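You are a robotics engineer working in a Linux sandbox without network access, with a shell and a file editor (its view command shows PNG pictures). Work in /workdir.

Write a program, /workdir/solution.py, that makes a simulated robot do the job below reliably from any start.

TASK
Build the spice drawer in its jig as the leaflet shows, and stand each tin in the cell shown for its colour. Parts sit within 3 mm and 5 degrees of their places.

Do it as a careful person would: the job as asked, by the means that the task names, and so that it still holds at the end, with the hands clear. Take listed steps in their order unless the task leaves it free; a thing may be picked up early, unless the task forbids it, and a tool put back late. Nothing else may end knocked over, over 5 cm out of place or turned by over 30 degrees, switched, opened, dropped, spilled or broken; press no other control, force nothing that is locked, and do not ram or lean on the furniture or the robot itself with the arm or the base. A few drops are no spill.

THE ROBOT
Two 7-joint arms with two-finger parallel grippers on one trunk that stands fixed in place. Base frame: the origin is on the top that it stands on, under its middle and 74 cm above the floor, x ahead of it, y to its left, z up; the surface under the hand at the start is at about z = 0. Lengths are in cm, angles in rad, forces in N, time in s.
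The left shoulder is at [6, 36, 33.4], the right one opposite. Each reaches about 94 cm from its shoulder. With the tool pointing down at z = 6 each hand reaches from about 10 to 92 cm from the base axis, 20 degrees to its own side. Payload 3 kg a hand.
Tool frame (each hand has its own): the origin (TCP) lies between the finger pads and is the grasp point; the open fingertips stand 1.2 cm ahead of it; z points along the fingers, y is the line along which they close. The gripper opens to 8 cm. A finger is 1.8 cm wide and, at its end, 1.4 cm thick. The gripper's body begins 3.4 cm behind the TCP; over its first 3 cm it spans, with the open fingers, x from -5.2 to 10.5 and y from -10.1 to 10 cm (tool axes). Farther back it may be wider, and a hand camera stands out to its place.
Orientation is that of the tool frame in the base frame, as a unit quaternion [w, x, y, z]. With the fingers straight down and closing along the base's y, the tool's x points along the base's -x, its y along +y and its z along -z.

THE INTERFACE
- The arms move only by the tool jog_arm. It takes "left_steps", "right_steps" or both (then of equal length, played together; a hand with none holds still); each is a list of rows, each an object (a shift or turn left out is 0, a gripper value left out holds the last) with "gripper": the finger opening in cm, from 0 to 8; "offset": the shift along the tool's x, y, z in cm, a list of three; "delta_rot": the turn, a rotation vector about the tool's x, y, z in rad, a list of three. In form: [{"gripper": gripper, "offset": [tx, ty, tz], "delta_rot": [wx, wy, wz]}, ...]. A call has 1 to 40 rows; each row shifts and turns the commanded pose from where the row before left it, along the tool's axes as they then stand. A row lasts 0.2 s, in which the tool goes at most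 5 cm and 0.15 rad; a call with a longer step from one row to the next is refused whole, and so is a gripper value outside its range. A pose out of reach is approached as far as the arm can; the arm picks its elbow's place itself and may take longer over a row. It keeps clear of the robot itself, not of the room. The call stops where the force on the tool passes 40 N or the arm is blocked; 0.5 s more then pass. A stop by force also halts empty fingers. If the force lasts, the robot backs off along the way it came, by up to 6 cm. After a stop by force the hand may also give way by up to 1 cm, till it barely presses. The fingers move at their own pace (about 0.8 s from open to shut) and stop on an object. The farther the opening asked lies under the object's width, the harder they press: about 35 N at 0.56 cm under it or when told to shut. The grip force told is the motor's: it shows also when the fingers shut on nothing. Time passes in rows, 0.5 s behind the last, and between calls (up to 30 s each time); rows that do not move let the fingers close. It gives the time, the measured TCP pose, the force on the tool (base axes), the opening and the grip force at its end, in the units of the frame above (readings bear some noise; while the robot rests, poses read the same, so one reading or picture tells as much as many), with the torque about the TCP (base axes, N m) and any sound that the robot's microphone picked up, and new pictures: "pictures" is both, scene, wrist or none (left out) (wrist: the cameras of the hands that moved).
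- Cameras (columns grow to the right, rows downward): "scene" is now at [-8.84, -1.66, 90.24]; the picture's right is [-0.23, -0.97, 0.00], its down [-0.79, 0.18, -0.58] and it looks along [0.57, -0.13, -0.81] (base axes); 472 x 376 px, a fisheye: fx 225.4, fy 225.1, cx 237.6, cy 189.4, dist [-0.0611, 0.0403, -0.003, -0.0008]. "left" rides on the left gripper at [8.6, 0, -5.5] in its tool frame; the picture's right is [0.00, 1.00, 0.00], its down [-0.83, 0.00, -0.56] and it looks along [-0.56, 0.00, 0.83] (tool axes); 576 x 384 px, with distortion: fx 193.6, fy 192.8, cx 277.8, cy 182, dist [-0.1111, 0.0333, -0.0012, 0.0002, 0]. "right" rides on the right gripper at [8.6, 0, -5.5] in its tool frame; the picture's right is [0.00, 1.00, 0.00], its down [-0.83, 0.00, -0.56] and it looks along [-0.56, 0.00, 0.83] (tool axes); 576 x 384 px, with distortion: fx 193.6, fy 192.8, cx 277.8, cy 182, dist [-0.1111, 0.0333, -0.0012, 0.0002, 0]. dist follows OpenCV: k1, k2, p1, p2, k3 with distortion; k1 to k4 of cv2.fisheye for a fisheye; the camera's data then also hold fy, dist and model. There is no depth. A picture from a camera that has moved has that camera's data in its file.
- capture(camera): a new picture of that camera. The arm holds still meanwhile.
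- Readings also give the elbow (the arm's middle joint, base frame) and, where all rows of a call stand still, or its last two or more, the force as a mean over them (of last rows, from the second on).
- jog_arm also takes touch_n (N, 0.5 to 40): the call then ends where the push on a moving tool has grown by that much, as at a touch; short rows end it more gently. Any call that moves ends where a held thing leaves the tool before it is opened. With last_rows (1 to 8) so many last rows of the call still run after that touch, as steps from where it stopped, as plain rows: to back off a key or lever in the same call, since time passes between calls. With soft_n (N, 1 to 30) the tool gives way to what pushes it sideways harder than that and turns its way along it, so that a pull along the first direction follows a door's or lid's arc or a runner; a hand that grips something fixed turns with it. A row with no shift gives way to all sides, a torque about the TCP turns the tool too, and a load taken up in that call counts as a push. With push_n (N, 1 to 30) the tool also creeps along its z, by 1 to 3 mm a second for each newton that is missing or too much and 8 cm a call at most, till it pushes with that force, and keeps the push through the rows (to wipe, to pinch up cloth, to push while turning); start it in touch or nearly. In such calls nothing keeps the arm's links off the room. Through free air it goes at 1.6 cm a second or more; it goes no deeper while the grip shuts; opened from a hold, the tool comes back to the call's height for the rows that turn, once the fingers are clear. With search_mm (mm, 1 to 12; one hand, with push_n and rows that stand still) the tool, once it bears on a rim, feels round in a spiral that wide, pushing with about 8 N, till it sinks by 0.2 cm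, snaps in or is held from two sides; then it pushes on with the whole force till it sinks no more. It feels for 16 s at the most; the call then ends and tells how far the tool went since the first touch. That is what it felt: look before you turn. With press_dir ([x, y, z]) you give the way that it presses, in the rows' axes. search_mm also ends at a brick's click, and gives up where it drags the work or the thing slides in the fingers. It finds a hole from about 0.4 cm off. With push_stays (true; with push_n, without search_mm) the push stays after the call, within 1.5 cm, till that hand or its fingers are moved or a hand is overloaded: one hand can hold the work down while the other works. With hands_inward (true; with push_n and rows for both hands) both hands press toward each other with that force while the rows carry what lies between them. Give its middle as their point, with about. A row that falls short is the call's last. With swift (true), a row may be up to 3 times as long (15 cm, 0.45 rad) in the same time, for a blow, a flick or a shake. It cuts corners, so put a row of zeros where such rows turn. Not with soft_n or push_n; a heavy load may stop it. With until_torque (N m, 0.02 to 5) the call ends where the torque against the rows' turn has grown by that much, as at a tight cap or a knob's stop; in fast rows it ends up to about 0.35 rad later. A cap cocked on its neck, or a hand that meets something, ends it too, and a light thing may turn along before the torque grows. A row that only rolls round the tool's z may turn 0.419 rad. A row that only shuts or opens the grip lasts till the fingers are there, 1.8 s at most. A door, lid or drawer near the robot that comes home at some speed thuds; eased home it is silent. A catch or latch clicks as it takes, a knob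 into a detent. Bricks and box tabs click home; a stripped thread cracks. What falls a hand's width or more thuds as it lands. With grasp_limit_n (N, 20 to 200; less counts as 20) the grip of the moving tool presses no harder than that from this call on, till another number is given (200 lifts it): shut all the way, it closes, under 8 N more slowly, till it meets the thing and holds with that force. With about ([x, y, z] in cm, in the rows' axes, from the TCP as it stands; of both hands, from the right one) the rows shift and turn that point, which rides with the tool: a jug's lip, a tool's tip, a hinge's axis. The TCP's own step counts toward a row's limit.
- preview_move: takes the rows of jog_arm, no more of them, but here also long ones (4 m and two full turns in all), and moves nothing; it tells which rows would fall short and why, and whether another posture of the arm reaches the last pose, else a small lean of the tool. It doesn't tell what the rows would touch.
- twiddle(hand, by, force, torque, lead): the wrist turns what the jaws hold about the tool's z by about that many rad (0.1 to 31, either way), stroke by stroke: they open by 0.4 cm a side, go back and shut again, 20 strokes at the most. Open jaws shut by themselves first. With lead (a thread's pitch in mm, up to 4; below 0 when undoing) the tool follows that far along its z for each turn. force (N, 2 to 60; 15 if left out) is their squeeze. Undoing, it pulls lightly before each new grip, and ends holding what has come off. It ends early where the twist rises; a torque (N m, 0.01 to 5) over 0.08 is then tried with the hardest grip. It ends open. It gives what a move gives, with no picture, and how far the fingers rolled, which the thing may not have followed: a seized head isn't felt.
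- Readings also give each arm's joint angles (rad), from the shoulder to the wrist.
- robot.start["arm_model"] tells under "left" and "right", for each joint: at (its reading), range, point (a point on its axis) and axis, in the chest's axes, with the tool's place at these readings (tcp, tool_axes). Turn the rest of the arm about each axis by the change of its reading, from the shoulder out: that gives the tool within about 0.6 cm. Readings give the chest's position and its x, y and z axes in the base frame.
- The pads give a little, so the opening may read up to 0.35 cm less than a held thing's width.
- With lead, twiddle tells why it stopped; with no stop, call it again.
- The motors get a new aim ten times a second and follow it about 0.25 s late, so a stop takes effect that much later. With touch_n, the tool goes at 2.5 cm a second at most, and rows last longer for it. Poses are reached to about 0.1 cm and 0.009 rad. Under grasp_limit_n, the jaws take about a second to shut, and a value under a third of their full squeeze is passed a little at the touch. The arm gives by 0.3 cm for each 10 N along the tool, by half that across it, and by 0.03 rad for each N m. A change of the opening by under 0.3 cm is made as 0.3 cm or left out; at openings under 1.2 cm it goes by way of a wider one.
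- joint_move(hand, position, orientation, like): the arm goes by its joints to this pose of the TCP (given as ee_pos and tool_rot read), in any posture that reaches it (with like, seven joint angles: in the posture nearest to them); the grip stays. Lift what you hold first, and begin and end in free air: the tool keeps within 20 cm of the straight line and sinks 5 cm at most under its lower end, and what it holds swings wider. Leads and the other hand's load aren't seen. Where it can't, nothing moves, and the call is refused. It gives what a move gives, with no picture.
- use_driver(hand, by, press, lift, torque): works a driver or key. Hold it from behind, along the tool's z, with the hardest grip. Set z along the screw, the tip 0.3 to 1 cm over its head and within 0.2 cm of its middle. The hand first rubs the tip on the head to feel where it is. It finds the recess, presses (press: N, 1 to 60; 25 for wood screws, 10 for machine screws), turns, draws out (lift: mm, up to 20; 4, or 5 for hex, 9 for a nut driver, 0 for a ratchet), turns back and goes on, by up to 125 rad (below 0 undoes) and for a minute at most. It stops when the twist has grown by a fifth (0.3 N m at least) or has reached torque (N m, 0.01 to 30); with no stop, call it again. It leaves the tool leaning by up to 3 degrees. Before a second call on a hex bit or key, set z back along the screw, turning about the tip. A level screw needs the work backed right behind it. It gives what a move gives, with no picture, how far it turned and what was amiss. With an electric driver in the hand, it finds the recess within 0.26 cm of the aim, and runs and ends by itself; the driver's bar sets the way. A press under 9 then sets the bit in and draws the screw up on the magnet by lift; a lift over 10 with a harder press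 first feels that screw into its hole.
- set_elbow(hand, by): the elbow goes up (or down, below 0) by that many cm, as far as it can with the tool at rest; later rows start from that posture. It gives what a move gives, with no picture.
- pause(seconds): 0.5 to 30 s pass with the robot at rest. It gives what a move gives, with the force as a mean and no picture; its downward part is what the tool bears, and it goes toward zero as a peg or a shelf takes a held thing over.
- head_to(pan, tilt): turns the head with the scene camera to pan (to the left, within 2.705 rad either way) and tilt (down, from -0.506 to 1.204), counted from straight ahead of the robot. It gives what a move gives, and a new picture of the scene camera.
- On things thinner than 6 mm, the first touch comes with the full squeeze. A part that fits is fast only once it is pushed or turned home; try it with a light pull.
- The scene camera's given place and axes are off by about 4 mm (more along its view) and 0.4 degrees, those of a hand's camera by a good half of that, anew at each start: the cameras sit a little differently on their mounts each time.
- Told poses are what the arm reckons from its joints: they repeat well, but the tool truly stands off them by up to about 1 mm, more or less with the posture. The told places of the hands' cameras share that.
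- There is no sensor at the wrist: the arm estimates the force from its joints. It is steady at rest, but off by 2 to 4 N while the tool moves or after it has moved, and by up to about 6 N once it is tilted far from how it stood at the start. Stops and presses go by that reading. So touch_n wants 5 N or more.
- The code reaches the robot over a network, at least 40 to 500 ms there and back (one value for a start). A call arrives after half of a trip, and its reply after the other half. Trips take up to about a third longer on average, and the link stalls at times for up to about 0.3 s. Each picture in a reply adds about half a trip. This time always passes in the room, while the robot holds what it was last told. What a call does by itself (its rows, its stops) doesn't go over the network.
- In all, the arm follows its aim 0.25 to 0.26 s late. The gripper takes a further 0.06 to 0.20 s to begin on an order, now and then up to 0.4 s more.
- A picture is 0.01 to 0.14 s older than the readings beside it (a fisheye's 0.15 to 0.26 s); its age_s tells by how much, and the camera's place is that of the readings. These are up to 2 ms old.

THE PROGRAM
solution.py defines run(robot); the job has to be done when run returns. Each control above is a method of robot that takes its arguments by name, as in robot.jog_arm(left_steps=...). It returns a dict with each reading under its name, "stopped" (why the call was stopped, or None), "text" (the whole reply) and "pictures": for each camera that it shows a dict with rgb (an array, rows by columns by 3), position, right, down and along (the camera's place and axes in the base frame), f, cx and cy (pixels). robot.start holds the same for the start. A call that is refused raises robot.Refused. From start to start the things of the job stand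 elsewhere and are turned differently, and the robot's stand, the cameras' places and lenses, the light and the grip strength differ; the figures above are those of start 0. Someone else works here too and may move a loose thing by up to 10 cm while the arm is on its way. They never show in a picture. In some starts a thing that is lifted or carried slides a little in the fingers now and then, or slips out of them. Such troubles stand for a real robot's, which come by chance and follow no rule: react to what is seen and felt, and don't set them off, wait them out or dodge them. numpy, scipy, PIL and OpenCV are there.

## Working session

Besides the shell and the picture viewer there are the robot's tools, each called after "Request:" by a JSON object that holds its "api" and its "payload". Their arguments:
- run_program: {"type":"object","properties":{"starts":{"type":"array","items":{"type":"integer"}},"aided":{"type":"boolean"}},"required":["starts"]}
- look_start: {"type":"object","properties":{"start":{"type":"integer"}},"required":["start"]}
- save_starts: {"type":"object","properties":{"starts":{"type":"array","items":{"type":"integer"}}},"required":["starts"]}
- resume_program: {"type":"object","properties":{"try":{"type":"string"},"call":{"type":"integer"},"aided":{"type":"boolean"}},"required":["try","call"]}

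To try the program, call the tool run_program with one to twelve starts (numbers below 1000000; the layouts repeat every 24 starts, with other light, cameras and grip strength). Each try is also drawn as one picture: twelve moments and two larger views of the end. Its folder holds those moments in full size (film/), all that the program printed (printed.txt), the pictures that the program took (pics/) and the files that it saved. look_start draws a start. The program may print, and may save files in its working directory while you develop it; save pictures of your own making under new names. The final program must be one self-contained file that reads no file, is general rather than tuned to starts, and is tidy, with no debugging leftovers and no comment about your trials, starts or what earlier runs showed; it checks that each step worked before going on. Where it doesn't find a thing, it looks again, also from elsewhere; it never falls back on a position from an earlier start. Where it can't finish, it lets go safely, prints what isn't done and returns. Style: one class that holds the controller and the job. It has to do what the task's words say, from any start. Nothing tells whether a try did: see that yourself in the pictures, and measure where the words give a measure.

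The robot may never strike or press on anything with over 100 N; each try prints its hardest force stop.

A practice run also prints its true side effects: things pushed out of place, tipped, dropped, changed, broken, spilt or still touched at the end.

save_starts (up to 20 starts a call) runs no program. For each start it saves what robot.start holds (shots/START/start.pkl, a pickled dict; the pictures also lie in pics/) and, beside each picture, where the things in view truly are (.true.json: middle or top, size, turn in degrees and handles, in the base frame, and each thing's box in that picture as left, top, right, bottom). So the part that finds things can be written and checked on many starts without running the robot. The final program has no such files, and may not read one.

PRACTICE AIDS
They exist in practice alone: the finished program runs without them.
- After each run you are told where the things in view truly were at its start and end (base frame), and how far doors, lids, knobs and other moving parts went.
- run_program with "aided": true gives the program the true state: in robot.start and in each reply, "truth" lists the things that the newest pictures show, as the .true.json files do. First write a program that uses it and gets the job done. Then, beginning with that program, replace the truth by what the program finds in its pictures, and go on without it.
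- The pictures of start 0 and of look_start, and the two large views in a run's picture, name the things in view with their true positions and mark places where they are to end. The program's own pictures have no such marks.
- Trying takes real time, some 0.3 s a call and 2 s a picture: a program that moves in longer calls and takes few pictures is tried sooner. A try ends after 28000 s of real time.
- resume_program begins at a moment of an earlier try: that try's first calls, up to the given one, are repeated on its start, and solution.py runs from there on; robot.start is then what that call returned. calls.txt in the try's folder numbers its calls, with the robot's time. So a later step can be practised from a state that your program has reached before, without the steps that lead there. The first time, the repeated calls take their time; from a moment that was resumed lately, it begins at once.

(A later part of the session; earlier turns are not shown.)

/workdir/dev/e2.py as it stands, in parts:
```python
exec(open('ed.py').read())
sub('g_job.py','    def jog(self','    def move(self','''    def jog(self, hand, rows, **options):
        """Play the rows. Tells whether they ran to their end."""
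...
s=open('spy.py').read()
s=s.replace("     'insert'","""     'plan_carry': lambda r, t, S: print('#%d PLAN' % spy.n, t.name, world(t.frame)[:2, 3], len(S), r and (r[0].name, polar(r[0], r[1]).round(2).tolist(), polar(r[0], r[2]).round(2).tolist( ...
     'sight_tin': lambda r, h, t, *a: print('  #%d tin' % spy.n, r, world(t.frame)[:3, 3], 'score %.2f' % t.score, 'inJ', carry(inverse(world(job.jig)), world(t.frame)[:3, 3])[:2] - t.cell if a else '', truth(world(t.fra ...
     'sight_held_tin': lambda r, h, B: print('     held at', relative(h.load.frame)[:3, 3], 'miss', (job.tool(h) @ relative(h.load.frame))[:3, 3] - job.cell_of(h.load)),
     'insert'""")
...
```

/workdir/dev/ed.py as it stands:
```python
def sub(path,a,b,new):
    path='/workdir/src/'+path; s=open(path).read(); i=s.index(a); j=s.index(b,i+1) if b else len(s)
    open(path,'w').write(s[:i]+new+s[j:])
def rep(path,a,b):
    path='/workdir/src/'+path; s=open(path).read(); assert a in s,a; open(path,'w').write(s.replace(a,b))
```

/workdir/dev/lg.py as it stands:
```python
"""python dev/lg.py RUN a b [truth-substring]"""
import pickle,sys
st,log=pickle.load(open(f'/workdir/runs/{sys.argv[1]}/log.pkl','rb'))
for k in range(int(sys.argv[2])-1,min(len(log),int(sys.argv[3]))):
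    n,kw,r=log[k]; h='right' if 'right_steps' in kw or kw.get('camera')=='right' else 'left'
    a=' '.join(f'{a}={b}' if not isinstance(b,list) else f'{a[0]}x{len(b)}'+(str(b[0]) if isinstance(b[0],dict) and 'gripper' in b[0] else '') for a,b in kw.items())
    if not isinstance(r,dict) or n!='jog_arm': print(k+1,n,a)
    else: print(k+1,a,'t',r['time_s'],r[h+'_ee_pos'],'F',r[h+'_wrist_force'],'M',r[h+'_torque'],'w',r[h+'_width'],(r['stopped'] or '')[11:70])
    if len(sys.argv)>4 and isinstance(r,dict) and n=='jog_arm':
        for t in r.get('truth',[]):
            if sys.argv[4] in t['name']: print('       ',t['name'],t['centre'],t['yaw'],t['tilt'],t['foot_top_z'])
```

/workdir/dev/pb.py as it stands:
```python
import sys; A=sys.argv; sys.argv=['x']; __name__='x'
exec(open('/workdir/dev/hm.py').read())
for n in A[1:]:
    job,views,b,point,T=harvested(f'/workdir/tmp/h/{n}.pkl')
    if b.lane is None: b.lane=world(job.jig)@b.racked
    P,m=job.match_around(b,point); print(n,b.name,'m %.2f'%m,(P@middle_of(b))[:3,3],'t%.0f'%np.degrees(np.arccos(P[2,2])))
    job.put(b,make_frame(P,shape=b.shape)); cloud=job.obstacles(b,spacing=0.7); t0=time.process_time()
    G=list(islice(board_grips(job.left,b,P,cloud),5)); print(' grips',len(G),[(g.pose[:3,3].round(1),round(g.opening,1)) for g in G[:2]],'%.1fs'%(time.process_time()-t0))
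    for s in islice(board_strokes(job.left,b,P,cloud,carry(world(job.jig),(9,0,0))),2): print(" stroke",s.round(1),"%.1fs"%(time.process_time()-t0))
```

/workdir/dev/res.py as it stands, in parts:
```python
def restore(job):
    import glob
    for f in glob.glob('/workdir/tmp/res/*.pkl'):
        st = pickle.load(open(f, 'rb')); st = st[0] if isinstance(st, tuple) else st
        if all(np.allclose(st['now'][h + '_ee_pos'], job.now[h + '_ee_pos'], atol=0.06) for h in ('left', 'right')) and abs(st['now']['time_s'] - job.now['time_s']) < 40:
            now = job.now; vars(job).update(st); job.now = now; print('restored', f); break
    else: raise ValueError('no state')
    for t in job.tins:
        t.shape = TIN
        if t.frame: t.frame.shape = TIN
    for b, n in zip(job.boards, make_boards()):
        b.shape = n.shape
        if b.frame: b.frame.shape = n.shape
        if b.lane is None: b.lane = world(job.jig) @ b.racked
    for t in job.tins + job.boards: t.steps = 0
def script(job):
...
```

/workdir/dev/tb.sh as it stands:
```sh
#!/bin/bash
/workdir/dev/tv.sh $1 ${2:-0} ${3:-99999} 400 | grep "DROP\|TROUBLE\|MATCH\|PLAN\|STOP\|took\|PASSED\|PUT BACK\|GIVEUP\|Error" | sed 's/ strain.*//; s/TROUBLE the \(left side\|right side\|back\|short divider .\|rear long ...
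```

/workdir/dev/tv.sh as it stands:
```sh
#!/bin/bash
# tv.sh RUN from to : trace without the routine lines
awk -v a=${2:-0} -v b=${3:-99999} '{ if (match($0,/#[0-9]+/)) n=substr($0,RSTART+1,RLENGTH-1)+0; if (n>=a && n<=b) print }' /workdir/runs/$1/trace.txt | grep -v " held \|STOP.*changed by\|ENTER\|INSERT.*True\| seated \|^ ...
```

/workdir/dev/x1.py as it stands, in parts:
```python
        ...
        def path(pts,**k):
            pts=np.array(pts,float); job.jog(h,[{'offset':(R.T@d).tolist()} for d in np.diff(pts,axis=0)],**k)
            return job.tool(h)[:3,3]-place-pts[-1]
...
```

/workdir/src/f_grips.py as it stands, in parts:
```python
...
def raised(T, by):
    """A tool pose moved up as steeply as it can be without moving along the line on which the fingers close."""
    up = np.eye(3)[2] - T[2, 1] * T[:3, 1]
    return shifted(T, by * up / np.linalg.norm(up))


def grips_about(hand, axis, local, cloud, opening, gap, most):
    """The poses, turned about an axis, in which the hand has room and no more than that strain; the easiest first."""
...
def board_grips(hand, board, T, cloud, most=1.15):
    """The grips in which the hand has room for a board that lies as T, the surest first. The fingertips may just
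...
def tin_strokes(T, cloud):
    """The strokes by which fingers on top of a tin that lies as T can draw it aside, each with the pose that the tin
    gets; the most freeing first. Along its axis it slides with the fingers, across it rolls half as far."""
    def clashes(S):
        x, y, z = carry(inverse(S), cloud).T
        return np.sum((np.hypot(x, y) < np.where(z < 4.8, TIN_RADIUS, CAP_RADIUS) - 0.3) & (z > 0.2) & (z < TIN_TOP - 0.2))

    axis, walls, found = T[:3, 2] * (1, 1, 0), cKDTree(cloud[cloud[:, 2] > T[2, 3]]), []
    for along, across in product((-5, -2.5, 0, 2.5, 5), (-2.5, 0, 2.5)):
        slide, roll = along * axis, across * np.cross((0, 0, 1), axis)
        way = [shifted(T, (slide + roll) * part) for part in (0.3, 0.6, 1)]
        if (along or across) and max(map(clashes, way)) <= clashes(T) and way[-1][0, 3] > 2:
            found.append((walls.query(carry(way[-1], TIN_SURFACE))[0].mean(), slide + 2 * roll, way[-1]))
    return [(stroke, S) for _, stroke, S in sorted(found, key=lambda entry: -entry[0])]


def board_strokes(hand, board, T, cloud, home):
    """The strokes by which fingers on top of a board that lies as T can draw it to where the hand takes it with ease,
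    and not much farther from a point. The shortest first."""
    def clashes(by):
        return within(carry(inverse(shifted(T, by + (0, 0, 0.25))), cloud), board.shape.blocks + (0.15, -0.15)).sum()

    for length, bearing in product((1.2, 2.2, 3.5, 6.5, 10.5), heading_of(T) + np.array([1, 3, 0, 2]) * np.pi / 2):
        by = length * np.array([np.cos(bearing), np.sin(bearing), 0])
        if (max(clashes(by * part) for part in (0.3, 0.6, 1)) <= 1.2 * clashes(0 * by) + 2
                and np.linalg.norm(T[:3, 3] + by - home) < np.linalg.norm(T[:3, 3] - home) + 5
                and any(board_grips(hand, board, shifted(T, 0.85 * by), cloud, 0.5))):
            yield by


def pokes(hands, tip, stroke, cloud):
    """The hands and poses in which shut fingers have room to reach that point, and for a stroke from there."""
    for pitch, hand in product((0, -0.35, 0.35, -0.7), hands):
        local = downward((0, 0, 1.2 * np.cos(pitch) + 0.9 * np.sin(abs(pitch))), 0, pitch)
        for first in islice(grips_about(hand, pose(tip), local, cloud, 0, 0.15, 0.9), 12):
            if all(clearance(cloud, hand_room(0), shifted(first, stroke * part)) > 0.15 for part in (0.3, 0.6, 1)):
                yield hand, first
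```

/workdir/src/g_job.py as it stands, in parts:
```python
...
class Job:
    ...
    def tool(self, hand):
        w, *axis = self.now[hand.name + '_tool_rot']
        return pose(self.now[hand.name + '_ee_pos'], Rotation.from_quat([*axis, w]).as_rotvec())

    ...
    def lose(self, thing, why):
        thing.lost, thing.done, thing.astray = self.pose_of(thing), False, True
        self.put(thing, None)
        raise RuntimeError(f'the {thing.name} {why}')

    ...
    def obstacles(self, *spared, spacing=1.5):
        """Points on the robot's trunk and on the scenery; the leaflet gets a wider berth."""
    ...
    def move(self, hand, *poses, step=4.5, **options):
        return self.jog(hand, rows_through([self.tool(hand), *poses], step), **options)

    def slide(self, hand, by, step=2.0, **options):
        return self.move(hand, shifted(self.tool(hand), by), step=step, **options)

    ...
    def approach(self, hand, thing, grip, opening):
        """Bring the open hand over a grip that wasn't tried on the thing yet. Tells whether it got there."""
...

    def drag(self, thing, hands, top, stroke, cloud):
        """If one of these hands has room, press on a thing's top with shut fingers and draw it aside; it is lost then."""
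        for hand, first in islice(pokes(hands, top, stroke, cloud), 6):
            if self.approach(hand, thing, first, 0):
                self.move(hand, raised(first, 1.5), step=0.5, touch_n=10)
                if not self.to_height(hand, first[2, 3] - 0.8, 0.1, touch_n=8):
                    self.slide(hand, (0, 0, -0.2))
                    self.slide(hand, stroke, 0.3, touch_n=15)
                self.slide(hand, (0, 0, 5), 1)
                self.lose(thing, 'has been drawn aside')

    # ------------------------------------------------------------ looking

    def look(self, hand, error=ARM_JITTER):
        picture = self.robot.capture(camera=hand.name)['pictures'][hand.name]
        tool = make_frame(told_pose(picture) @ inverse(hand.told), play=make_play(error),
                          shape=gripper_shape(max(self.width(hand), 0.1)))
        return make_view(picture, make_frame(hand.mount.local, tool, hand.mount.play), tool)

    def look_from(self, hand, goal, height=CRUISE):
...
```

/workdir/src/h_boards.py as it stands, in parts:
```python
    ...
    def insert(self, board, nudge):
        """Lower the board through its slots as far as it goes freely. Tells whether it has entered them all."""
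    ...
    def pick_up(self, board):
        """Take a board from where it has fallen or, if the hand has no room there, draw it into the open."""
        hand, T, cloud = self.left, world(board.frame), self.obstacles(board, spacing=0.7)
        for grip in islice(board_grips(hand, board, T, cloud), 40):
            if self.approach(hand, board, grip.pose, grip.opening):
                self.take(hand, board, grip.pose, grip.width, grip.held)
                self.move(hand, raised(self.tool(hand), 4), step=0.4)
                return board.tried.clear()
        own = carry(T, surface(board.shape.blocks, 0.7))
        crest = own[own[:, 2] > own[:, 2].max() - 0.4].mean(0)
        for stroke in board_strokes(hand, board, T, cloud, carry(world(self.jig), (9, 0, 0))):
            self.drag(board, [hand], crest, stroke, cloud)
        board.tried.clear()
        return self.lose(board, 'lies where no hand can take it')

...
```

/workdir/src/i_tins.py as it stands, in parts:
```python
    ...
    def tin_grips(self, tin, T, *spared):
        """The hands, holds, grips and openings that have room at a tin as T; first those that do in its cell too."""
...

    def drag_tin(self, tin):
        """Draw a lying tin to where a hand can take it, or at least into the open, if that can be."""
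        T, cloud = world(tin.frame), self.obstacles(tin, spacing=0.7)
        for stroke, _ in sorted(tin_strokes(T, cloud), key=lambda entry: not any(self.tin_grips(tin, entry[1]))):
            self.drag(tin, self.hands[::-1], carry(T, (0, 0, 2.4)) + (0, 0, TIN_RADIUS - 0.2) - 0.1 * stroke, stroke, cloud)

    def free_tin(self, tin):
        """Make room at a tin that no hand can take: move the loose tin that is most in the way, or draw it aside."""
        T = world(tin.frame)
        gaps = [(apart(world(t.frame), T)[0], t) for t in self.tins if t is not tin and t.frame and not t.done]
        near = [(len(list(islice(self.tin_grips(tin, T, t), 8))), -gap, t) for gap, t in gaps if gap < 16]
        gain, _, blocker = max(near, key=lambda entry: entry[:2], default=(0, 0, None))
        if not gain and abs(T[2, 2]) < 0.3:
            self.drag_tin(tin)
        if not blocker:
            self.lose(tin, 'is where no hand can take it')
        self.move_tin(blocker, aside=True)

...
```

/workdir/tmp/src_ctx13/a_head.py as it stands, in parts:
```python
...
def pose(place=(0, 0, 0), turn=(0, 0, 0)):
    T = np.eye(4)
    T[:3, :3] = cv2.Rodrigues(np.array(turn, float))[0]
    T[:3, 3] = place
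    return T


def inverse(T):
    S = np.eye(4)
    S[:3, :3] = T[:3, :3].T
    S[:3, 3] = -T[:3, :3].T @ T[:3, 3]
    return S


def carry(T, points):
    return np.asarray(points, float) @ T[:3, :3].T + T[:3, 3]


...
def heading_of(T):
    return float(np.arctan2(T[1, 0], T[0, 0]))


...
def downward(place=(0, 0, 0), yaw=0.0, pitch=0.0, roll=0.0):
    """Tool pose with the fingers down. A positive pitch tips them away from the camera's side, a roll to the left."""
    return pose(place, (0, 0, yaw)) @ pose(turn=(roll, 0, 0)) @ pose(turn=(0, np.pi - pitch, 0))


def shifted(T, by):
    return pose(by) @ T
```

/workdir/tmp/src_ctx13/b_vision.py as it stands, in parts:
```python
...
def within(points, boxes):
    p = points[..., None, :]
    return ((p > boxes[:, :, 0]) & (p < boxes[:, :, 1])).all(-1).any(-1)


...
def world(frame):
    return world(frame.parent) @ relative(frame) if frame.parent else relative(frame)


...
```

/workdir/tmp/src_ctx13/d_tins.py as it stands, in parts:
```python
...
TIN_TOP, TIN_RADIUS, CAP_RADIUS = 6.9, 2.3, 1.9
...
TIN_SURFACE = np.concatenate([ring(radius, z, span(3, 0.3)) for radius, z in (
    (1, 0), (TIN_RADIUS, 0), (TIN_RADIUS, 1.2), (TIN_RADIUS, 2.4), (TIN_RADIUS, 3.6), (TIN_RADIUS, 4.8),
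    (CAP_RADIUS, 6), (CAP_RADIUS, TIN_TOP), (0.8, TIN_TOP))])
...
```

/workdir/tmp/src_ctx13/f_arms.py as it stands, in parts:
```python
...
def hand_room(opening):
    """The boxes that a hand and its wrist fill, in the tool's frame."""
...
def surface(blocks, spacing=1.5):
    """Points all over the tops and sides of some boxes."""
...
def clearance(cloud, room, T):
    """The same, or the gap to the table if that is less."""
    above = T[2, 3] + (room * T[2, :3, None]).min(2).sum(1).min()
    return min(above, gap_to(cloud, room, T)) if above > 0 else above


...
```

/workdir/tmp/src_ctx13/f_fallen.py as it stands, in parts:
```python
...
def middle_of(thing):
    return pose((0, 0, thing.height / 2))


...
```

```bash
cd /workdir && export OMP_NUM_THREADS=1 OPENBLAS_NUM_THREADS=1; cat > /tmp/e6.py <<'E'
import sys; sys.path.insert(0,'/workdir/dev')
from ed import *
sub('f_grips.py', "def board_strokes(", None, '''def board_strokes(hand, board, T, cloud, home):
    """The strokes by which shut fingers can push or drag a board that lies as T to where the hand takes it with ease,
    and not much farther from a point. The shortest first."""
    def clashes(by):
        return within(carry(inverse(shifted(T, by + (0, 0, 0.25))), cloud), board.shape.blocks + (0.15, -0.15)).sum()

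    own = carry(T, surface(board.shape.blocks, 0.7))
    for length, quarter in product((1.2, 2.2, 3.5, 6.5, 10.5), (1, 3, 0, 2)):
        way = pose(turn=(0, 0, heading_of(T) + quarter * np.pi / 2))[:3, 0]
        rear, by = own[own @ way < (own @ way).min() + 0.3].mean(0), length * way
        if (max(clashes(by * part) for part in (0.3, 0.6, 1)) <= 1.2 * clashes(0 * by) + 2
                and np.linalg.norm(T[:3, 3] + by - home) < np.linalg.norm(T[:3, 3] - home) + 5
                and any(board_grips(hand, board, shifted(T, 0.85 * by), cloud, 0.5))):
            for aside, behind, down in product((0, 2, -2) if quarter % 2 else [0], (2, 1.3), (0.7, 0.35, 0.1)):
                tip = rear - behind * way + np.cross((0, 0, aside), way) - (0, 0, down)
                yield Record(tip=tip, by=by + (behind - 1) * way, shunned=own, on_top=False)
            yield Record(tip=own[own[:, 2] > own[:, 2].max() - 0.4].mean(0), by=by, shunned=own[:0], on_top=True)


def pokes(hands, stroke, cloud):
    """The hands and poses in which shut fingers have room to begin a stroke, and to carry it through."""
    for pitch, hand in product((0, -0.35, 0.35, -0.7), hands):
        local = downward((0, 0, 1.2 * np.cos(pitch) + 0.9 * np.sin(abs(pitch))), 0, pitch)
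        for first in islice(grips_about(hand, pose(stroke.tip), local, np.r_[cloud, stroke.shunned], 0, 0.15, 0.9), 12):
            if all(clearance(cloud, hand_room(0), shifted(first, stroke.by * part)) > 0.15 for part in (0.3, 0.6, 1)):
                yield hand, first
''')
rep('f_grips.py', """            found.append((walls.query(carry(way[-1], TIN_SURFACE))[0].mean(), slide + 2 * roll, way[-1]))
    return [(stroke, S) for _, stroke, S in sorted(found, key=lambda entry: -entry[0])]
""", """            by = slide + 2 * roll
            found.append(Record(tip=top - 0.1 * by, by=by, shunned=cloud[:0], on_top=True, result=way[-1]))
    return sorted(found, key=lambda stroke: -walls.query(carry(stroke.result, TIN_SURFACE))[0].mean())
""")
rep('f_grips.py', """    axis, walls, found = T[:3, 2] * (1, 1, 0), cKDTree(cloud[cloud[:, 2] > T[2, 3]]), []
""", """    axis, top = T[:3, 2] * (1, 1, 0), carry(T, (0, 0, 2.4)) + (0, 0, TIN_RADIUS - 0.2)
    walls, found = cKDTree(cloud[cloud[:, 2] > T[2, 3]]), []
""")
sub('h_boards.py', "        own = carry(T, surface(board.shape.blocks, 0.7))", "        board.tried.clear()\n        return self.lose(board, 'lies", '''        for stroke in board_strokes(hand, board, T, cloud, carry(world(self.jig), (9, 0, 0))):
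            self.shove(board, [hand], stroke, cloud)
''')
rep('h_boards.py', "draw it into the open.", "shove it into the open.")
sub('i_tins.py', "    def drag_tin(self", "    def free_tin(", '''    def drag_tin(self, tin):
        """Draw a lying tin to where a hand can take it, or at least into the open, if that can be."""
        cloud = self.obstacles(tin, spacing=0.7)
        for stroke in sorted(tin_strokes(world(tin.frame), cloud), key=lambda s: not any(self.tin_grips(tin, s.result))):
            self.shove(tin, self.hands[::-1], stroke, cloud)

''')
sub('g_job.py', "    def drag(self", "    # ------------------------------------------------------------ looking", '''    def shove(self, thing, hands, stroke, cloud):
        """Move a thing aside by a stroke of shut fingers, if one of these hands has room for it. It is lost then."""
        for hand, first in islice(pokes(hands, stroke, cloud), 6):
            if self.approach(hand, thing, first, 0):
                self.move(hand, raised(first, 1.5), step=0.5, touch_n=10)
                if not self.move(hand, raised(first, -0.8 * stroke.on_top), step=0.12, touch_n=8) and stroke.on_top:
                    self.slide(hand, (0, 0, -0.2))
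                end = shifted(self.tool(hand), stroke.by)
                any(self.move(hand, end, step=0.3, touch_n=14) for _ in range(3))
                self.slide(hand, (0, 0, 0.3) - 0.3 * stroke.by / np.linalg.norm(stroke.by))
                self.slide(hand, (0, 0, 5), 1)
                self.lose(thing, 'has been moved aside')

''')
E
python /tmp/e6.py; sed -i 's/^    for s in islice(board_strokes.*/    for s,(h,f) in islice(((s,p) for s in board_strokes(job.left,b,P,cloud,carry(world(job.jig),(9,0,0))) for p in islice(pokes([job.left],s,cloud),1)),2): print(" stroke",s.by.round(1),s.on_top,f[:3,3].round(1),"%.1fs"%(time.process_time()-t0))/' dev/pb.py; sed -i 's/drawn aside/moved aside/' dev/*.sh dev/*.py; ./mk.sh dev/spy.py;  (timeout 560 python dev/pb.py 050_start93_243 050_start102_109 052_start96_91 > tmp/a.txt 2>&1 & timeout 560 python dev/pb.py 050_start96_343 052_start93_76 > tmp/b.txt 2>&1; wait); cat tmp/a.txt tmp/b.txt
```

```text
050_start93_243 right side m 0.80 [40.749 28.146  2.4  ] t91
 grips 0 [] 2.1s
 stroke [0.  1.5 0. ] False [42.1 24.2  2.9] 5.4s
 stroke [0.  1.5 0. ] False [42.1 24.2  3.2] 5.5s
050_start102_109 right side m 0.81 [37.195 17.661  2.362] t90
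 grips 0 [] 2.0s
 stroke [-0.   2.2  0. ] True [34.7 17.6  4.1] 13.6s
 stroke [-11.5  -0.1   0. ] False [49.6 17.8  3.4] 30.8s
052_start96_91 left side m 0.67 [39.255 36.837  2.399] t59
 grips 0 [] 3.8s
 stroke [ 2.2 -0.   0. ] True [36.7 38.7  5.4] 14.4s
 stroke [ 3.5 -0.   0. ] True [36.7 38.7  5.4] 20.8s
050_start96_343 right side m 0.73 [36.581 39.864  2.349] t89
 grips 0 [] 1.7s
 stroke [ 0.  -1.5  0. ] False [36.1 43.8  3.4] 4.7s
 stroke [ 0.  -1.5  0. ] False [38.1 43.8  3.4] 5.6s
052_start93_76 left side m 0.65 [37.178 29.885  3.402] t44
 grips 0 [] 9.6s
```

```bash
cd /workdir && export OMP_NUM_THREADS=1 OPENBLAS_NUM_THREADS=1; cat > /tmp/e7.py <<'E'
import sys; sys.path.insert(0,'/workdir/dev')
from ed import *
rep('f_grips.py', "yield Record(tip=own[own[:, 2] > own[:, 2].max() - 0.4].mean(0), by=by, shunned=own[:0], on_top=True)", "yield Record(tip=top, by=by, shunned=own[:0], on_top=True)")
rep('f_grips.py', """    own = carry(T, surface(board.shape.blocks, 0.7))
    for length, quarter""", """    own, middle = carry(T, surface(board.shape.blocks, 0.7)), (T @ middle_of(board))[:2, 3]
    top = np.r_[middle, own[np.linalg.norm(own[:, :2] - middle, axis=1) < 1.1, 2].max(initial=0)]
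    for length, quarter""")
E
python /tmp/e7.py; ./mk.sh dev/spy.py dev/res.py;  (timeout 560 python dev/pb.py 052_start96_91 > tmp/a.txt 2>&1 & timeout 560 python dev/pb.py 052_start93_76 > tmp/b.txt 2>&1; wait); cat tmp/a.txt tmp/b.txt; python dev/lg.py 052_start93 72 77 | cut -c1-100; python dev/lg.py 052_start96 88 91 | cut -c1-100; ls tmp/res
```

```text
052_start96_91 left side m 0.67 [39.255 36.837  2.399] t59
 grips 0 [] 3.8s
 stroke [ 2.2 -0.   0. ] True [39.3 36.8  4.8] 14.0s
 stroke [ 3.5 -0.   0. ] True [39.3 36.8  4.8] 20.6s
052_start93_76 left side m 0.65 [37.178 29.885  3.402] t44
 grips 0 [] 9.0s
 stroke [-0.  -3.5  0. ] True [37.2 29.9  6.4] 51.5s
 stroke [-0.  -6.5  0. ] True [37.2 29.9  6.4] 70.0s
72 lx7 t 123.7 [48.86, 40.47, 21.01] F [-1.7, 0.0, 1.1] M [-0.15, -0.15, 0.05] w 0.0 
73 capture camera=left
74 preview_move lx7
75 lx7 t 126.5 [46.2, 20.69, 20.92] F [-1.4, -0.3, 0.7] M [-0.14, -0.05, 0.03] w 0.0 
76 capture camera=left
77 lx1{'gripper': 0.0} t 157.9 [46.19, 20.69, 20.93] F [-1.7, -0.3, 0.9] M [-0.15, -0.08, 0.04] w 0.
88 capture camera=left
89 preview_move lx8
90 lx8 t 136.9 [47.71, 34.42, 27.98] F [2.0, 0.2, -0.4] M [-0.18, 0.26, 0.14] w 0.0 
91 capture camera=left
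042_start87_115.pkl
042_start88_189.pkl
st_043_start96_423.pkl
```

```bash
cd /workdir && export OMP_NUM_THREADS=1 OPENBLAS_NUM_THREADS=1; cat > /tmp/e8.py <<'E'
import sys; sys.path.insert(0,'/workdir/dev')
from ed import *
rep('f_grips.py', "board.shape.blocks + (0.15, -0.15)).sum()\n", "board.shape.blocks + (0.15, -0.15))\n")
rep('f_grips.py', """        if (max(clashes(by * part) for part in (0.3, 0.6, 1)) <= 1.2 * clashes(0 * by) + 2
""", """        new = max(np.sum(clashes(by * part) & ~old) for part in np.linspace(0.2, 1, 5))
        if (new <= 3 + (quarter % 2 == 0) * old.sum()
""")
rep('f_grips.py', """    top = np.r_[middle, own[np.linalg.norm(own[:, :2] - middle, axis=1) < 1.1, 2].max(initial=0)]
""", """    top, old = np.r_[middle, own[np.linalg.norm(own[:, :2] - middle, axis=1) < 1.1, 2].max(initial=0)], clashes(np.zeros(3))
""")
E
python /tmp/e8.py; ./mk.sh dev/spy.py dev/res.py;  (timeout 560 python dev/pb.py 052_start96_91 050_start93_243 050_start102_109 > tmp/a.txt 2>&1 & timeout 560 python dev/pb.py 052_start93_76 050_start96_343 > tmp/b.txt 2>&1; wait); cat tmp/a.txt tmp/b.txt; cp tmp/h/052_start93_76.pkl tmp/h/052_start96_91.pkl tmp/h/050_start102_109.pkl tmp/h/050_start96_343.pkl tmp/res/; sed -i 's/^    for t in job.tins + job.boards: t.steps = 0/    for t in job.tins + job.boards: t.steps = 0\n    for h in job.hands: h.stuck = False/' dev/res.py; ./mk.sh dev/spy.py dev/res.py; python dev/lg.py 050_start102 107 109 | cut -c1-100; python dev/lg.py 050_start96 341 343 | cut -c1-100
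```

```text
052_start96_91 left side m 0.67 [39.255 36.837  2.399] t59
 grips 0 [] 3.9s
 stroke [ 2.2 -0.   0. ] True [39.3 36.8  4.8] 14.8s
 stroke [ 3.5 -0.   0. ] True [39.3 36.8  4.8] 21.7s
050_start93_243 right side m 0.80 [40.749 28.146  2.4  ] t91
 grips 0 [] 2.0s
 stroke [0.  1.5 0. ] False [42.1 24.2  2.9] 5.4s
 stroke [0.  1.5 0. ] False [42.1 24.2  3.2] 5.5s
050_start102_109 right side m 0.81 [37.195 17.661  2.362] t90
 grips 0 [] 2.0s
 stroke [-0.   2.2  0. ] True [37.2 17.7  4.2] 12.7s
 stroke [-11.5  -0.1   0. ] False [49.6 17.8  3.4] 28.9s
052_start93_76 left side m 0.65 [37.178 29.885  3.402] t44
 grips 0 [] 9.6s
 stroke [ 6.5 -0.   0. ] True [37.2 29.9  6.4] 58.7s
 stroke [10.5 -0.   0. ] True [37.2 29.9  6.4] 65.0s
050_start96_343 right side m 0.73 [36.581 39.864  2.349] t89
 grips 0 [] 1.8s
 stroke [ 0.  -1.5  0. ] False [36.1 43.8  3.4] 4.7s
 stroke [ 0.  -1.5  0. ] False [38.1 43.8  3.4] 5.7s
107 preview_move lx7
108 lx7 t 168.7 [44.46, 11.62, 21.03] F [0.0, 1.0, 1.0] M [-0.06, 0.14, 0.01] w 0.0 
109 capture camera=left
341 preview_move lx8
342 lx8 t 673.7 [48.28, 40.1, 21.04] F [-0.1, 0.5, 0.3] M [-0.22, -0.05, -0.03] w 0.0 
343 capture camera=left
```

Request:
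{"api": "resume_program", "payload": {"try": "052_start93", "call": 75, "aided": true}}

```text
start 93: the program ran to its end; ended at 987 s after 306 calls; force stops 4, the hardest at 40 N; side effects: none; picture: runs/053_start93/film.png
truly, at the start (base frame, cm): drawer side middle [37.1, 28.5, 3.2], turned 0.0 degrees; drawer side middle [37.1, 32.2, 3.2], turned 0.0 degrees; drawer back middle [37.5, 35.9, 3.2], turned 0.0 degrees; long divider middle [37.5, 39.6, 2.4], turned 0.0 degrees; long divider middle [37.5, 43.3, 2.4], turned 0.0 degrees; short divider middle [29.0, 47.0, 2.4], turned 0.0 degrees; short divider middle [29.0, 50.7, 2.4], turned 0.0 degrees; short divider middle [45.9, 47.0, 2.4], turned 0.0 degrees; short divider middle [45.9, 50.7, 2.4], turned 0.0 degrees; paprika tin middle [21.0, -34.3, 3.5], turned -82.0 degrees; sage tin middle [49.3, -25.8, 3.5], turned -26.0 degrees; turmeric tin middle [14.9, -2.9, 3.5], turned -167.0 degrees; pepper tin middle [34.2, -29.4, 3.5], turned 30.0 degrees; mace tin middle [39.6, -21.3, 3.5], turned -121.0 degrees; juniper tin middle [58.2, -28.0, 3.5], turned -109.0 degrees; salt tin middle [30.2, -15.0, 3.5], turned -162.0 degrees
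truly, at the end (base frame, cm): drawer side middle [41.2, 29.9, 3.4], turned 0.0 degrees; drawer side middle [37.2, 32.5, 3.2], turned 0.0 degrees; drawer back middle [37.5, 35.9, 3.2], turned 0.0 degrees; long divider middle [37.5, 39.6, 2.4], turned 0.0 degrees; long divider middle [37.5, 43.3, 2.4], turned 0.0 degrees; short divider middle [29.0, 47.0, 2.4], turned 0.0 degrees; short divider middle [29.0, 50.7, 2.4], turned 0.0 degrees; short divider middle [45.9, 47.0, 2.4], turned 0.0 degrees; short divider middle [45.9, 50.7, 2.4], turned 0.0 degrees; paprika tin middle [21.0, -34.3, 3.5], turned -82.0 degrees; sage tin middle [49.3, -25.8, 3.5], turned -26.0 degrees; turmeric tin middle [14.9, -2.9, 3.5], turned -167.0 degrees; pepper tin middle [34.2, -29.4, 3.5], turned 30.0 degrees; mace tin middle [39.6, -21.3, 3.5], turned -121.0 degrees; juniper tin middle [58.2, -28.0, 3.5], turned -109.0 degrees; salt tin middle [30.2, -15.0, 3.5], turned -162.0 degrees
END|0|0|cpu 735||#24 left side has been moved aside|#47 left side has been moved aside|#71 left side has been moved aside|#108 left side has been moved aside|GIVEUP
```

Request:
{"api": "resume_program", "payload": {"try": "052_start96", "call": 90, "aided": true}}

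```text
start 96: the program ran to its end; ended at 382 s after 107 calls; force stops 1, the hardest at 40 N; side effects: none; picture: runs/054_start96/film.png
truly, at the start (base frame, cm): drawer side middle [37.1, 38.5, 3.2], turned 0.0 degrees; drawer side middle [37.1, 42.2, 3.2], turned 0.0 degrees; drawer back middle [37.5, 45.9, 3.2], turned 0.0 degrees; long divider middle [37.5, 49.6, 2.4], turned 0.0 degrees; long divider middle [37.5, 53.3, 2.4], turned 0.0 degrees; short divider middle [29.0, 57.0, 2.4], turned 0.0 degrees; short divider middle [29.0, 60.7, 2.4], turned 0.0 degrees; short divider middle [45.9, 57.0, 2.4], turned 0.0 degrees; short divider middle [45.9, 60.7, 2.4], turned 0.0 degrees; paprika tin middle [32.3, -7.1, 3.5], turned -70.0 degrees; sage tin middle [9.0, -9.4, 3.5], turned 18.0 degrees; turmeric tin middle [13.5, 5.2, 3.5], turned 130.0 degrees; pepper tin middle [22.1, -30.0, 3.5], turned -4.0 degrees; mace tin middle [36.5, -25.0, 3.5], turned 91.0 degrees; juniper tin middle [37.3, -18.2, 3.5], turned 11.0 degrees; salt tin middle [16.0, 21.6, 3.5], turned 71.0 degrees
truly, at the end (base frame, cm): drawer side middle [39.5, 32.3, 3.4], turned 0.0 degrees; drawer side middle [37.1, 42.2, 3.2], turned 0.0 degrees; drawer back middle [37.5, 45.9, 3.2], turned 0.0 degrees; long divider middle [37.5, 49.6, 2.4], turned 0.0 degrees; long divider middle [37.5, 53.3, 2.4], turned 0.0 degrees; short divider middle [29.0, 57.0, 2.4], turned 0.0 degrees; short divider middle [29.0, 60.7, 2.4], turned 0.0 degrees; short divider middle [45.9, 57.0, 2.4], turned 0.0 degrees; short divider middle [45.9, 60.7, 2.4], turned 0.0 degrees; paprika tin middle [32.3, -7.1, 3.5], turned -70.0 degrees; sage tin middle [9.0, -9.4,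 3.5], turned 18.0 degrees; turmeric tin middle [13.5, 5.2, 3.5], turned 130.0 degrees; pepper tin middle [22.1, -30.0, 3.5], turned -4.0 degrees; mace tin middle [36.5, -25.0, 3.5], turned 91.0 degrees; juniper tin middle [37.3, -18.2, 3.5], turned 11.0 degrees; salt tin middle [16.0, 21.6, 3.5], turned 71.0 degrees
END|1|0|cpu 108||#24 left side has been moved aside|#45 left side is not between the fin
```

Request:
{"api": "resume_program", "payload": {"try": "050_start102", "call": 108, "aided": true}}

```text
start 102: the program ran to its end; ended at 387 s after 105 calls; force stops 1, the hardest at 40 N; side effects: none; picture: runs/055_start102/film.png
truly, at the start (base frame, cm): drawer side middle [37.1, 18.5, 3.2], turned 0.0 degrees; drawer side middle [37.1, 22.2, 3.2], turned 0.0 degrees; drawer back middle [37.5, 25.9, 3.2], turned 0.0 degrees; long divider middle [37.5, 29.6, 2.4], turned 0.0 degrees; long divider middle [37.5, 33.3, 2.4], turned 0.0 degrees; short divider middle [29.0, 37.0, 2.4], turned 0.0 degrees; short divider middle [29.0, 40.7, 2.4], turned 0.0 degrees; short divider middle [45.9, 37.0, 2.4], turned 0.0 degrees; short divider middle [45.9, 40.7, 2.4], turned 0.0 degrees; paprika tin middle [37.5, -55.6, 3.5], turned 14.0 degrees; sage tin middle [48.4, -52.8, 3.5], turned 61.0 degrees; turmeric tin middle [9.8, -10.8, 3.5], turned 91.0 degrees; pepper tin middle [41.3, -32.2, 3.5], turned -156.0 degrees; juniper tin middle [20.7, -30.0, 3.5], turned -160.0 degrees; salt tin middle [29.1, -25.1, 3.5], turned -96.0 degrees; cloves tin middle [49.3, -33.8, 3.5], turned -171.0 degrees
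truly, at the end (base frame, cm): drawer side middle [39.5, 12.3, 3.4], turned 0.0 degrees; drawer side middle [39.5, -18.3, 3.4], turned 0.0 degrees; drawer back middle [37.5, 25.9, 3.2], turned 0.0 degrees; long divider middle [37.5, 29.6, 2.4], turned 0.0 degrees; long divider middle [37.5, 33.3, 2.4], turned 0.0 degrees; short divider middle [29.0, 37.0, 2.4], turned 0.0 degrees; short divider middle [29.0, 40.7, 2.4], turned 0.0 degrees; paprika tin middle [37.5, -55.6, 3.5], turned 14.0 degrees; sage tin middle [48.4, -52.8, 3.5], turned 61.0 degrees; turmeric tin middle [9.8, -10.8, 3.5], turned 91.0 degrees; pepper tin middle [41.3, -32.2, 3.5], turned -156.0 degrees; mace tin middle [22.1, -47.5, 3.5], turned 97.0 degrees; juniper tin middle [20.7, -30.0, 3.5], turned -160.0 degrees; salt tin middle [29.1, -25.1, 3.5], turned -96.0 degrees; cloves tin middle [49.3, -33.8, 3.5], turned -171.0 degrees; basil tin middle [61.7, -30.6, 3.5], turned -7.0 degrees
END|2|0|cpu 69||#22 right side has been moved aside
```

```bash
cd /workdir && dev/tb.sh 053_start93 | head -30; python dev/lg.py 053_start93 14 24 | cut -c1-190;  python dev/lg.py 053_start93 39 47 | grep -v preview| cut -c1-190; dev/tb.sh 054_start96; dev/tb.sh 055_start102; python dev/lg.py 055_start102 14 22 | cut -c1-190
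```

```text
#13 M 0.63 [37.17 29.88 3.4] y0 t44 T[37.2 29.9 3.5] y0.0 t44
#16 P [31.79 -0.19 6.42 -1.03 0. 0.] open 0.0
 #18 STOP stopped in row 12 (left hand): the force on the tool passed its limit at 40 N (the readings are
#24 ! has been moved aside
#37 M 0.65 [37.27 29.87 3.45] y0 t44 T[37.3 29.9 3.5] y0.0 t45
#40 P [31.88 -0.19 6.46 -1.2 0. 0.] open 0.0
 #42 STOP stopped in row 14 (left hand): the force on the tool passed its limit at 40 N (the readings are
 #44 STOP stopped in row 2 (left hand): the force on the tool passed its limit at 40 N (the readings are 
#47 ! has been moved aside
#60 M 0.62 [38.37 29.91 3.39] y-0 t43 T[38.4 29.9 3.4] y0.0 t43
#63 P [32.96 -0.19 6.43 -1.04 0. 0.] open 0.0
#71 ! has been moved aside
#84 M 0.43 [37.11 33.58 3.13] y180 t163 T[37.1 32.5 3.2] y0.0 t172
#97 M 0.65 [38.46 29.9 3.4] y-0 t43 T[38.5 29.9 3.4] y0.0 t43
#100 P [33.05 -0.19 6.43 -1.21 0. 0.] open 0.0
 #105 STOP stopped in row 2 (left hand): the force on the tool passed its limit at 40 N (the readings are
#108 ! has been moved aside
#121 M 0.40 [37.21 33.25 3.12] y180 t170 T[37.2 32.5 3.2] y0.0 t172
#134 M 0.42 [36.85 33.27 5.13] y1 t3 T[37.2 32.5 3.2] y0.0 t172
#147 M 0.37 [37.99 33.63 5.69] y179 t174 T[37.2 32.5 3.2] y0.0 t172
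#160 M 0.45 [38.45 34.82 6.43] y-2 t85 T[37.5 35.9 3.2] y0.0 t0
#173 M 0.68 [41.23 29.89 3.45] y-0 t42 T[41.2 29.9 3.4] y0.0 t43
#186 M 0.41 [37.16 33.14 5.6] y0 t2 T[37.2 32.5 3.2] y0.0 t172
#199 M 0.47 [37.53 34.79 6.03] y180 t159 T[37.5 35.9 3.2] y0.0 t0
#212 M 0.54 [38.42 34.92 5.99] y-179 t106 T[37.5 35.9 3.2] y0.0 t0
#225 M 0.43 [38.03 33.59 8.45] y-180 t44 T[37.2 32.5 3.2] y0.0 t172
#238 M 0.46 [37.05 33.39 5.54] y-0 t1 T[37.2 32.5 3.2] y0.0 t172
#251 M 0.35 [36.77 33.28 7.02] y-103 t91 T[37.2 32.5 3.2] y0.0 t172
#264 M 0.40 [37.19 33.23 3.1] y180 t171 T[37.2 32.5 3.2] y0.0 t172
#277 M 0.33 [29.15 -23.56 9.2] y26 t9 T[34.2 -29.4 3.5] y30.0 t0
14 preview_move lx14
15 lx1{'gripper': 0.0} t 170.4 [46.29, 20.73, 20.9] F [-0.6, -0.1, 1.1] M [-0.1, -0.07, 0.11] w 0.0 
16 lx13 t 173.8 [37.19, 29.94, 11.47] F [0.1, 0.4, 0.1] M [-0.05, -0.01, 0.03] w 0.0 
17 lx8 touch_n=10 t 176.2 [37.18, 29.84, 7.91] F [0.0, 0.1, 0.4] M [-0.07, 0.16, -0.1] w 0.0 
18 lx20 touch_n=8 t 179.3 [37.25, 29.86, 6.8] F [0.0, -0.1, -0.3] M [-0.12, 0.06, 0.03] w 0.0 row 12 (left hand): the force on the tool passed its limit 
19 lx1 t 180.2 [37.25, 29.76, 6.69] F [-1.5, -1.9, 6.2] M [-0.05, -0.01, 0.1] w 0.0 
20 lx22 touch_n=14 t 181.7 [37.58, 29.77, 6.72] F [-3.2, -0.5, 7.5] M [0.02, -0.14, 0.06] w 0.0 row 3 (left hand): the force on the tool changed by as much
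21 lx21 touch_n=14 t 183.1 [37.58, 29.74, 6.7] F [-1.2, -1.6, 0.1] M [-0.08, 0.04, -0.1] w 0.0 row 3 (left hand): the force on the tool changed by as much
22 lx21 touch_n=14 t 184.3 [37.63, 29.75, 6.7] F [-1.9, -0.9, 4.3] M [0.01, -0.01, -0.14] w 0.0 row 2 (left hand): the force on the tool changed by as much
23 lx1 t 185.3 [37.31, 29.87, 6.89] F [-0.5, 0.5, -0.8] M [-0.08, -0.07, -0.03] w 0.0 
24 lx6 t 187.2 [37.27, 29.86, 11.89] F [-0.2, -0.1, -0.5] M [-0.01, 0.05, -0.1] w 0.0 
39 lx1{'gripper': 0.0} t 232.7 [46.06, 20.26, 21.01] F [-1.3, 0.7, 1.3] M [-0.17, -0.19, 0.0] w 0.0 
40 lx14 t 236.3 [37.3, 29.94, 11.39] F [0.6, -0.1, 0.0] M [-0.08, 0.15, -0.01] w 0.0 
41 lx7 touch_n=10 t 238.5 [37.22, 29.77, 7.93] F [-0.2, 0.0, 0.1] M [-0.07, 0.09, 0.22] w 0.0 
42 lx19 touch_n=8 t 242.0 [37.25, 29.78, 6.55] F [-0.4, 0.6, 0.5] M [-0.06, 0.02, 0.08] w 0.0 row 14 (left hand): the force on the tool passed its limit 
43 lx1 t 242.9 [37.3, 29.74, 6.5] F [-1.8, -0.6, 6.7] M [0.01, -0.02, 0.07] w 0.0 
44 lx22 touch_n=14 t 244.1 [37.43, 29.71, 6.48] F [-1.0, 0.3, 0.3] M [-0.14, -0.07, 0.11] w 0.0 row 2 (left hand): the force on the tool passed its limit a
45 lx22 touch_n=14 t 249.3 [43.8, 29.76, 6.48] F [-0.6, -0.4, -1.1] M [-0.02, 0.05, 0.11] w 0.0 
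46 lx1 t 250.2 [43.5, 29.74, 6.82] F [-0.2, -0.2, -0.6] M [-0.03, 0.1, 0.04] w 0.0 
47 lx6 t 252.2 [43.46, 29.73, 11.82] F [0.0, -1.1, -0.1] M [-0.05, 0.0, -0.01] w 0.0 
#13 M 0.66 [39.27 36.83 2.39] y0 t59 T[39.4 36.8 2.4] y-1.0 t58
#16 P [33.31 0.03 4.79 -0.55 0. 0.] open 0.0
#24 ! has been moved aside
#37 M 0.69 [39.38 36.69 2.35] y1 t59 T[39.5 36.7 2.3] y0.0 t59
#40 P [33.42 0.01 3.21 -0.01 -0.3 0.24] open 6.5
 #43 STOP stopped in row 1 (left hand): the force on the tool passed its limit at 40 N (the readings are 
#45 ! is not between the fingers
#58 M 0.89 [39.89 36.36 2.55] y-0 t0 T[40.0 36.4 2.6] y0.0 t0
#61 P [33.93 0.01 4.55 -0.01 -0. 0.] open 2.6
 #64 took left w 1.19 [0.01 0. 4.52 0. 314.16 0.]
 #78 PUT BACK [38.1 38.56 0.6] T[38.2 38.5 3.2] y0.0 t0
#13 M 0.80 [37.19 17.65 2.37] y-154 t90 T[37.2 17.7 2.4] y1.0 t90
#16 P [36.17 -0.53 4.17 0.18 0. 0.] open 0.0
#22 ! has been moved aside
#35 M 0.73 [37.18 19.72 2.37] y-163 t91 T[37.2 19.8 2.4] y0.0 t90
#38 P [34.11 -0.5 3.57 0.5 -0. 0.01] open 6.6
 #40 STOP stopped in row 5 (left hand): the force on the tool passed its limit at 40 N (the readings are 
 #41 took left w 5.1 [-1.2 1.49 2.6 -0. 222.14 -222.14]
 #54 PASSED right 1.21 T[34.5 13.5 29.0] y-71.0 t180
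 #64 took left w 1.21 [-1.06 0. 4.55 0. 314.16 0.]
 #66 PASSED left [34.47 13.44 28.82] pitch 0.4 T[34.5 13.5 28.9] y-71.0 t180
 #74 PUT BACK [37.32 22.24 0.58] T[37.3 22.1 3.2] y0.0 t180
14 preview_move lx9
15 lx1{'gripper': 0.0} t 211.0 [44.45, 11.63, 20.96] F [-0.5, 1.3, 0.7] M [-0.12, 0.05, 0.12] w 0.0 
16 lx8 t 213.3 [37.19, 17.76, 9.21] F [-0.4, 1.6, -0.5] M [-0.1, -0.02, -0.13] w 0.0 
17 lx8 touch_n=10 t 215.6 [37.2, 17.55, 5.69] F [0.8, 1.4, 0.9] M [-0.03, 0.14, -0.03] w 0.0 
18 lx20 touch_n=8 t 219.2 [37.24, 17.6, 4.25] F [-0.9, 1.6, 0.7] M [-0.14, -0.14, -0.16] w 0.0 row 15 (left hand): the force on the tool changed by as muc
19 lx1 t 220.1 [37.24, 17.6, 4.24] F [-2.6, 2.5, 6.1] M [-0.14, -0.12, -0.15] w 0.0 
20 lx8 touch_n=14 t 222.3 [37.23, 19.76, 4.24] F [-0.8, -1.6, 4.9] M [-0.31, -0.2, -0.29] w 0.0 
21 lx1 t 223.2 [37.2, 19.6, 4.33] F [-0.9, 0.2, -0.1] M [-0.05, -0.11, -0.3] w 0.0 
22 lx5 t 225.1 [37.14, 19.61, 9.28] F [-1.0, 1.3, -0.6] M [-0.08, -0.16, -0.38] w 0.0 
```

```bash
cd /workdir && export OMP_NUM_THREADS=1 OPENBLAS_NUM_THREADS=1; cat > /tmp/e9.py <<'E'
import sys; sys.path.insert(0,'/workdir/dev')
from ed import *
sub('f_grips.py', "def board_strokes(", "def pokes(", '''def board_strokes(hand, board, T, cloud, home):
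    """The strokes by which shut fingers can move a board that lies as T to where the hand takes it with ease, and not
    much farther from a point; the shortest first. Last come those that push a leaning board's foot under it."""
    def clashes(by):
        return within(carry(inverse(shifted(T, by + (0, 0, 0.25))), cloud), board.shape.blocks + (0.15, -0.15))

    def pushes(way, length, asides):
        rear = own[own @ way < (own @ way).min() + 0.3].mean(0)
        for aside, behind, down in product(asides, (2, 1.3), (0.7, 0.35, 0.1)):
            tip = rear - behind * way + np.cross((0, 0, aside), way) - (0, 0, down)
            yield Record(tip=tip, by=(length + behind - 1) * way, shunned=own, on_top=False)

    own, old, flat = carry(T, surface(board.shape.blocks, 0.7)), clashes(np.zeros(3)), abs(T[2, 1]) > 0.96
    for length, quarter in product((1.2, 2.2, 3.5, 6.5, 10.5), (1, 3, 0, 2)):
        way, across = pose(turn=(0, 0, heading_of(T) + quarter * np.pi / 2))[:3, 0], quarter % 2
        new = max(np.sum(clashes(length * part * way) & ~old) for part in np.linspace(0.2, 1, 5))
        if (new <= 3 + (not across) * old.sum()
                and np.linalg.norm(T[:3, 3] + length * way - home) < np.linalg.norm(T[:3, 3] - home) + 5
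                and any(board_grips(hand, board, shifted(T, 0.85 * length * way), cloud, 0.5))):
            yield from pushes(way, length, (0, 2, -2) if across else [0])
            if flat:
                top = (T @ middle_of(board))[:3, 3] + (0, 0, board.thick / 2)
                yield Record(tip=top, by=length * way, shunned=own[:0], on_top=True)
    if not flat and abs(T[2, 1]) > 0.2:
        yield from pushes(np.sign(T[2, 2]) * T[:3, 2] * (1, 1, 0) / np.linalg.norm(T[:2, 2]), 1.5, (0, 2, -2, 4))


''')
E
python /tmp/e9.py; ./mk.sh dev/spy.py dev/res.py
```

```text
(no output)
```

Request:
{"api": "resume_program", "payload": {"try": "052_start93", "call": 75, "aided": true}}

```text
start 93: the program ran to its end; ended at 395 s after 91 calls; force stops 0; side effects: none; picture: runs/056_start93/film.png
truly, at the start (base frame, cm): drawer side middle [37.1, 28.5, 3.2], turned 0.0 degrees; drawer side middle [37.1, 32.2, 3.2], turned 0.0 degrees; drawer back middle [37.5, 35.9, 3.2], turned 0.0 degrees; long divider middle [37.5, 39.6, 2.4], turned 0.0 degrees; long divider middle [37.5, 43.3, 2.4], turned 0.0 degrees; short divider middle [29.0, 47.0, 2.4], turned 0.0 degrees; short divider middle [29.0, 50.7, 2.4], turned 0.0 degrees; short divider middle [45.9, 47.0, 2.4], turned 0.0 degrees; short divider middle [45.9, 50.7, 2.4], turned 0.0 degrees; paprika tin middle [21.0, -34.3, 3.5], turned -82.0 degrees; sage tin middle [49.3, -25.8, 3.5], turned -26.0 degrees; turmeric tin middle [14.9, -2.9, 3.5], turned -167.0 degrees; pepper tin middle [34.2, -29.4, 3.5], turned 30.0 degrees; mace tin middle [39.6, -21.3, 3.5], turned -121.0 degrees; juniper tin middle [58.2, -28.0, 3.5], turned -109.0 degrees; salt tin middle [30.2, -15.0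, 3.5], turned -162.0 degrees
truly, at the end (base frame, cm): drawer side middle [37.2, 29.9, 3.5], turned 0.0 degrees; drawer side middle [37.1, 32.5, 3.2], turned 0.0 degrees; drawer back middle [37.5, 35.9, 3.2], turned 0.0 degrees; long divider middle [37.5, 39.6, 2.4], turned 0.0 degrees; long divider middle [37.5, 43.3, 2.4], turned 0.0 degrees; short divider middle [29.0, 47.0, 2.4], turned 0.0 degrees; short divider middle [29.0, 50.7, 2.4], turned 0.0 degrees; short divider middle [45.9, 47.0, 2.4], turned 0.0 degrees; short divider middle [45.9, 50.7, 2.4], turned 0.0 degrees; paprika tin middle [21.0, -34.3, 3.5], turned -82.0 degrees; sage tin middle [49.3, -25.8, 3.5], turned -26.0 degrees; turmeric tin middle [14.9, -2.9, 3.5], turned -167.0 degrees; pepper tin middle [34.2, -29.4, 3.5], turned 30.0 degrees; mace tin middle [39.6, -21.3, 3.5], turned -121.0 degrees; juniper tin middle [58.2, -28.0, 3.5], turned -109.0 degrees; salt tin middle [30.2, -15.0, 3.5], turned -162.0 degrees
END|0|0|cpu 710||#13 left side lies where no hand can|#26 left side lies where no hand can|#39 left side lies where no hand can|#52 left side lies where no hand can|#65 left side lies where no hand can|#78 left side lies where no hand can|#91 left side lies where no hand can|GIVEUP
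```

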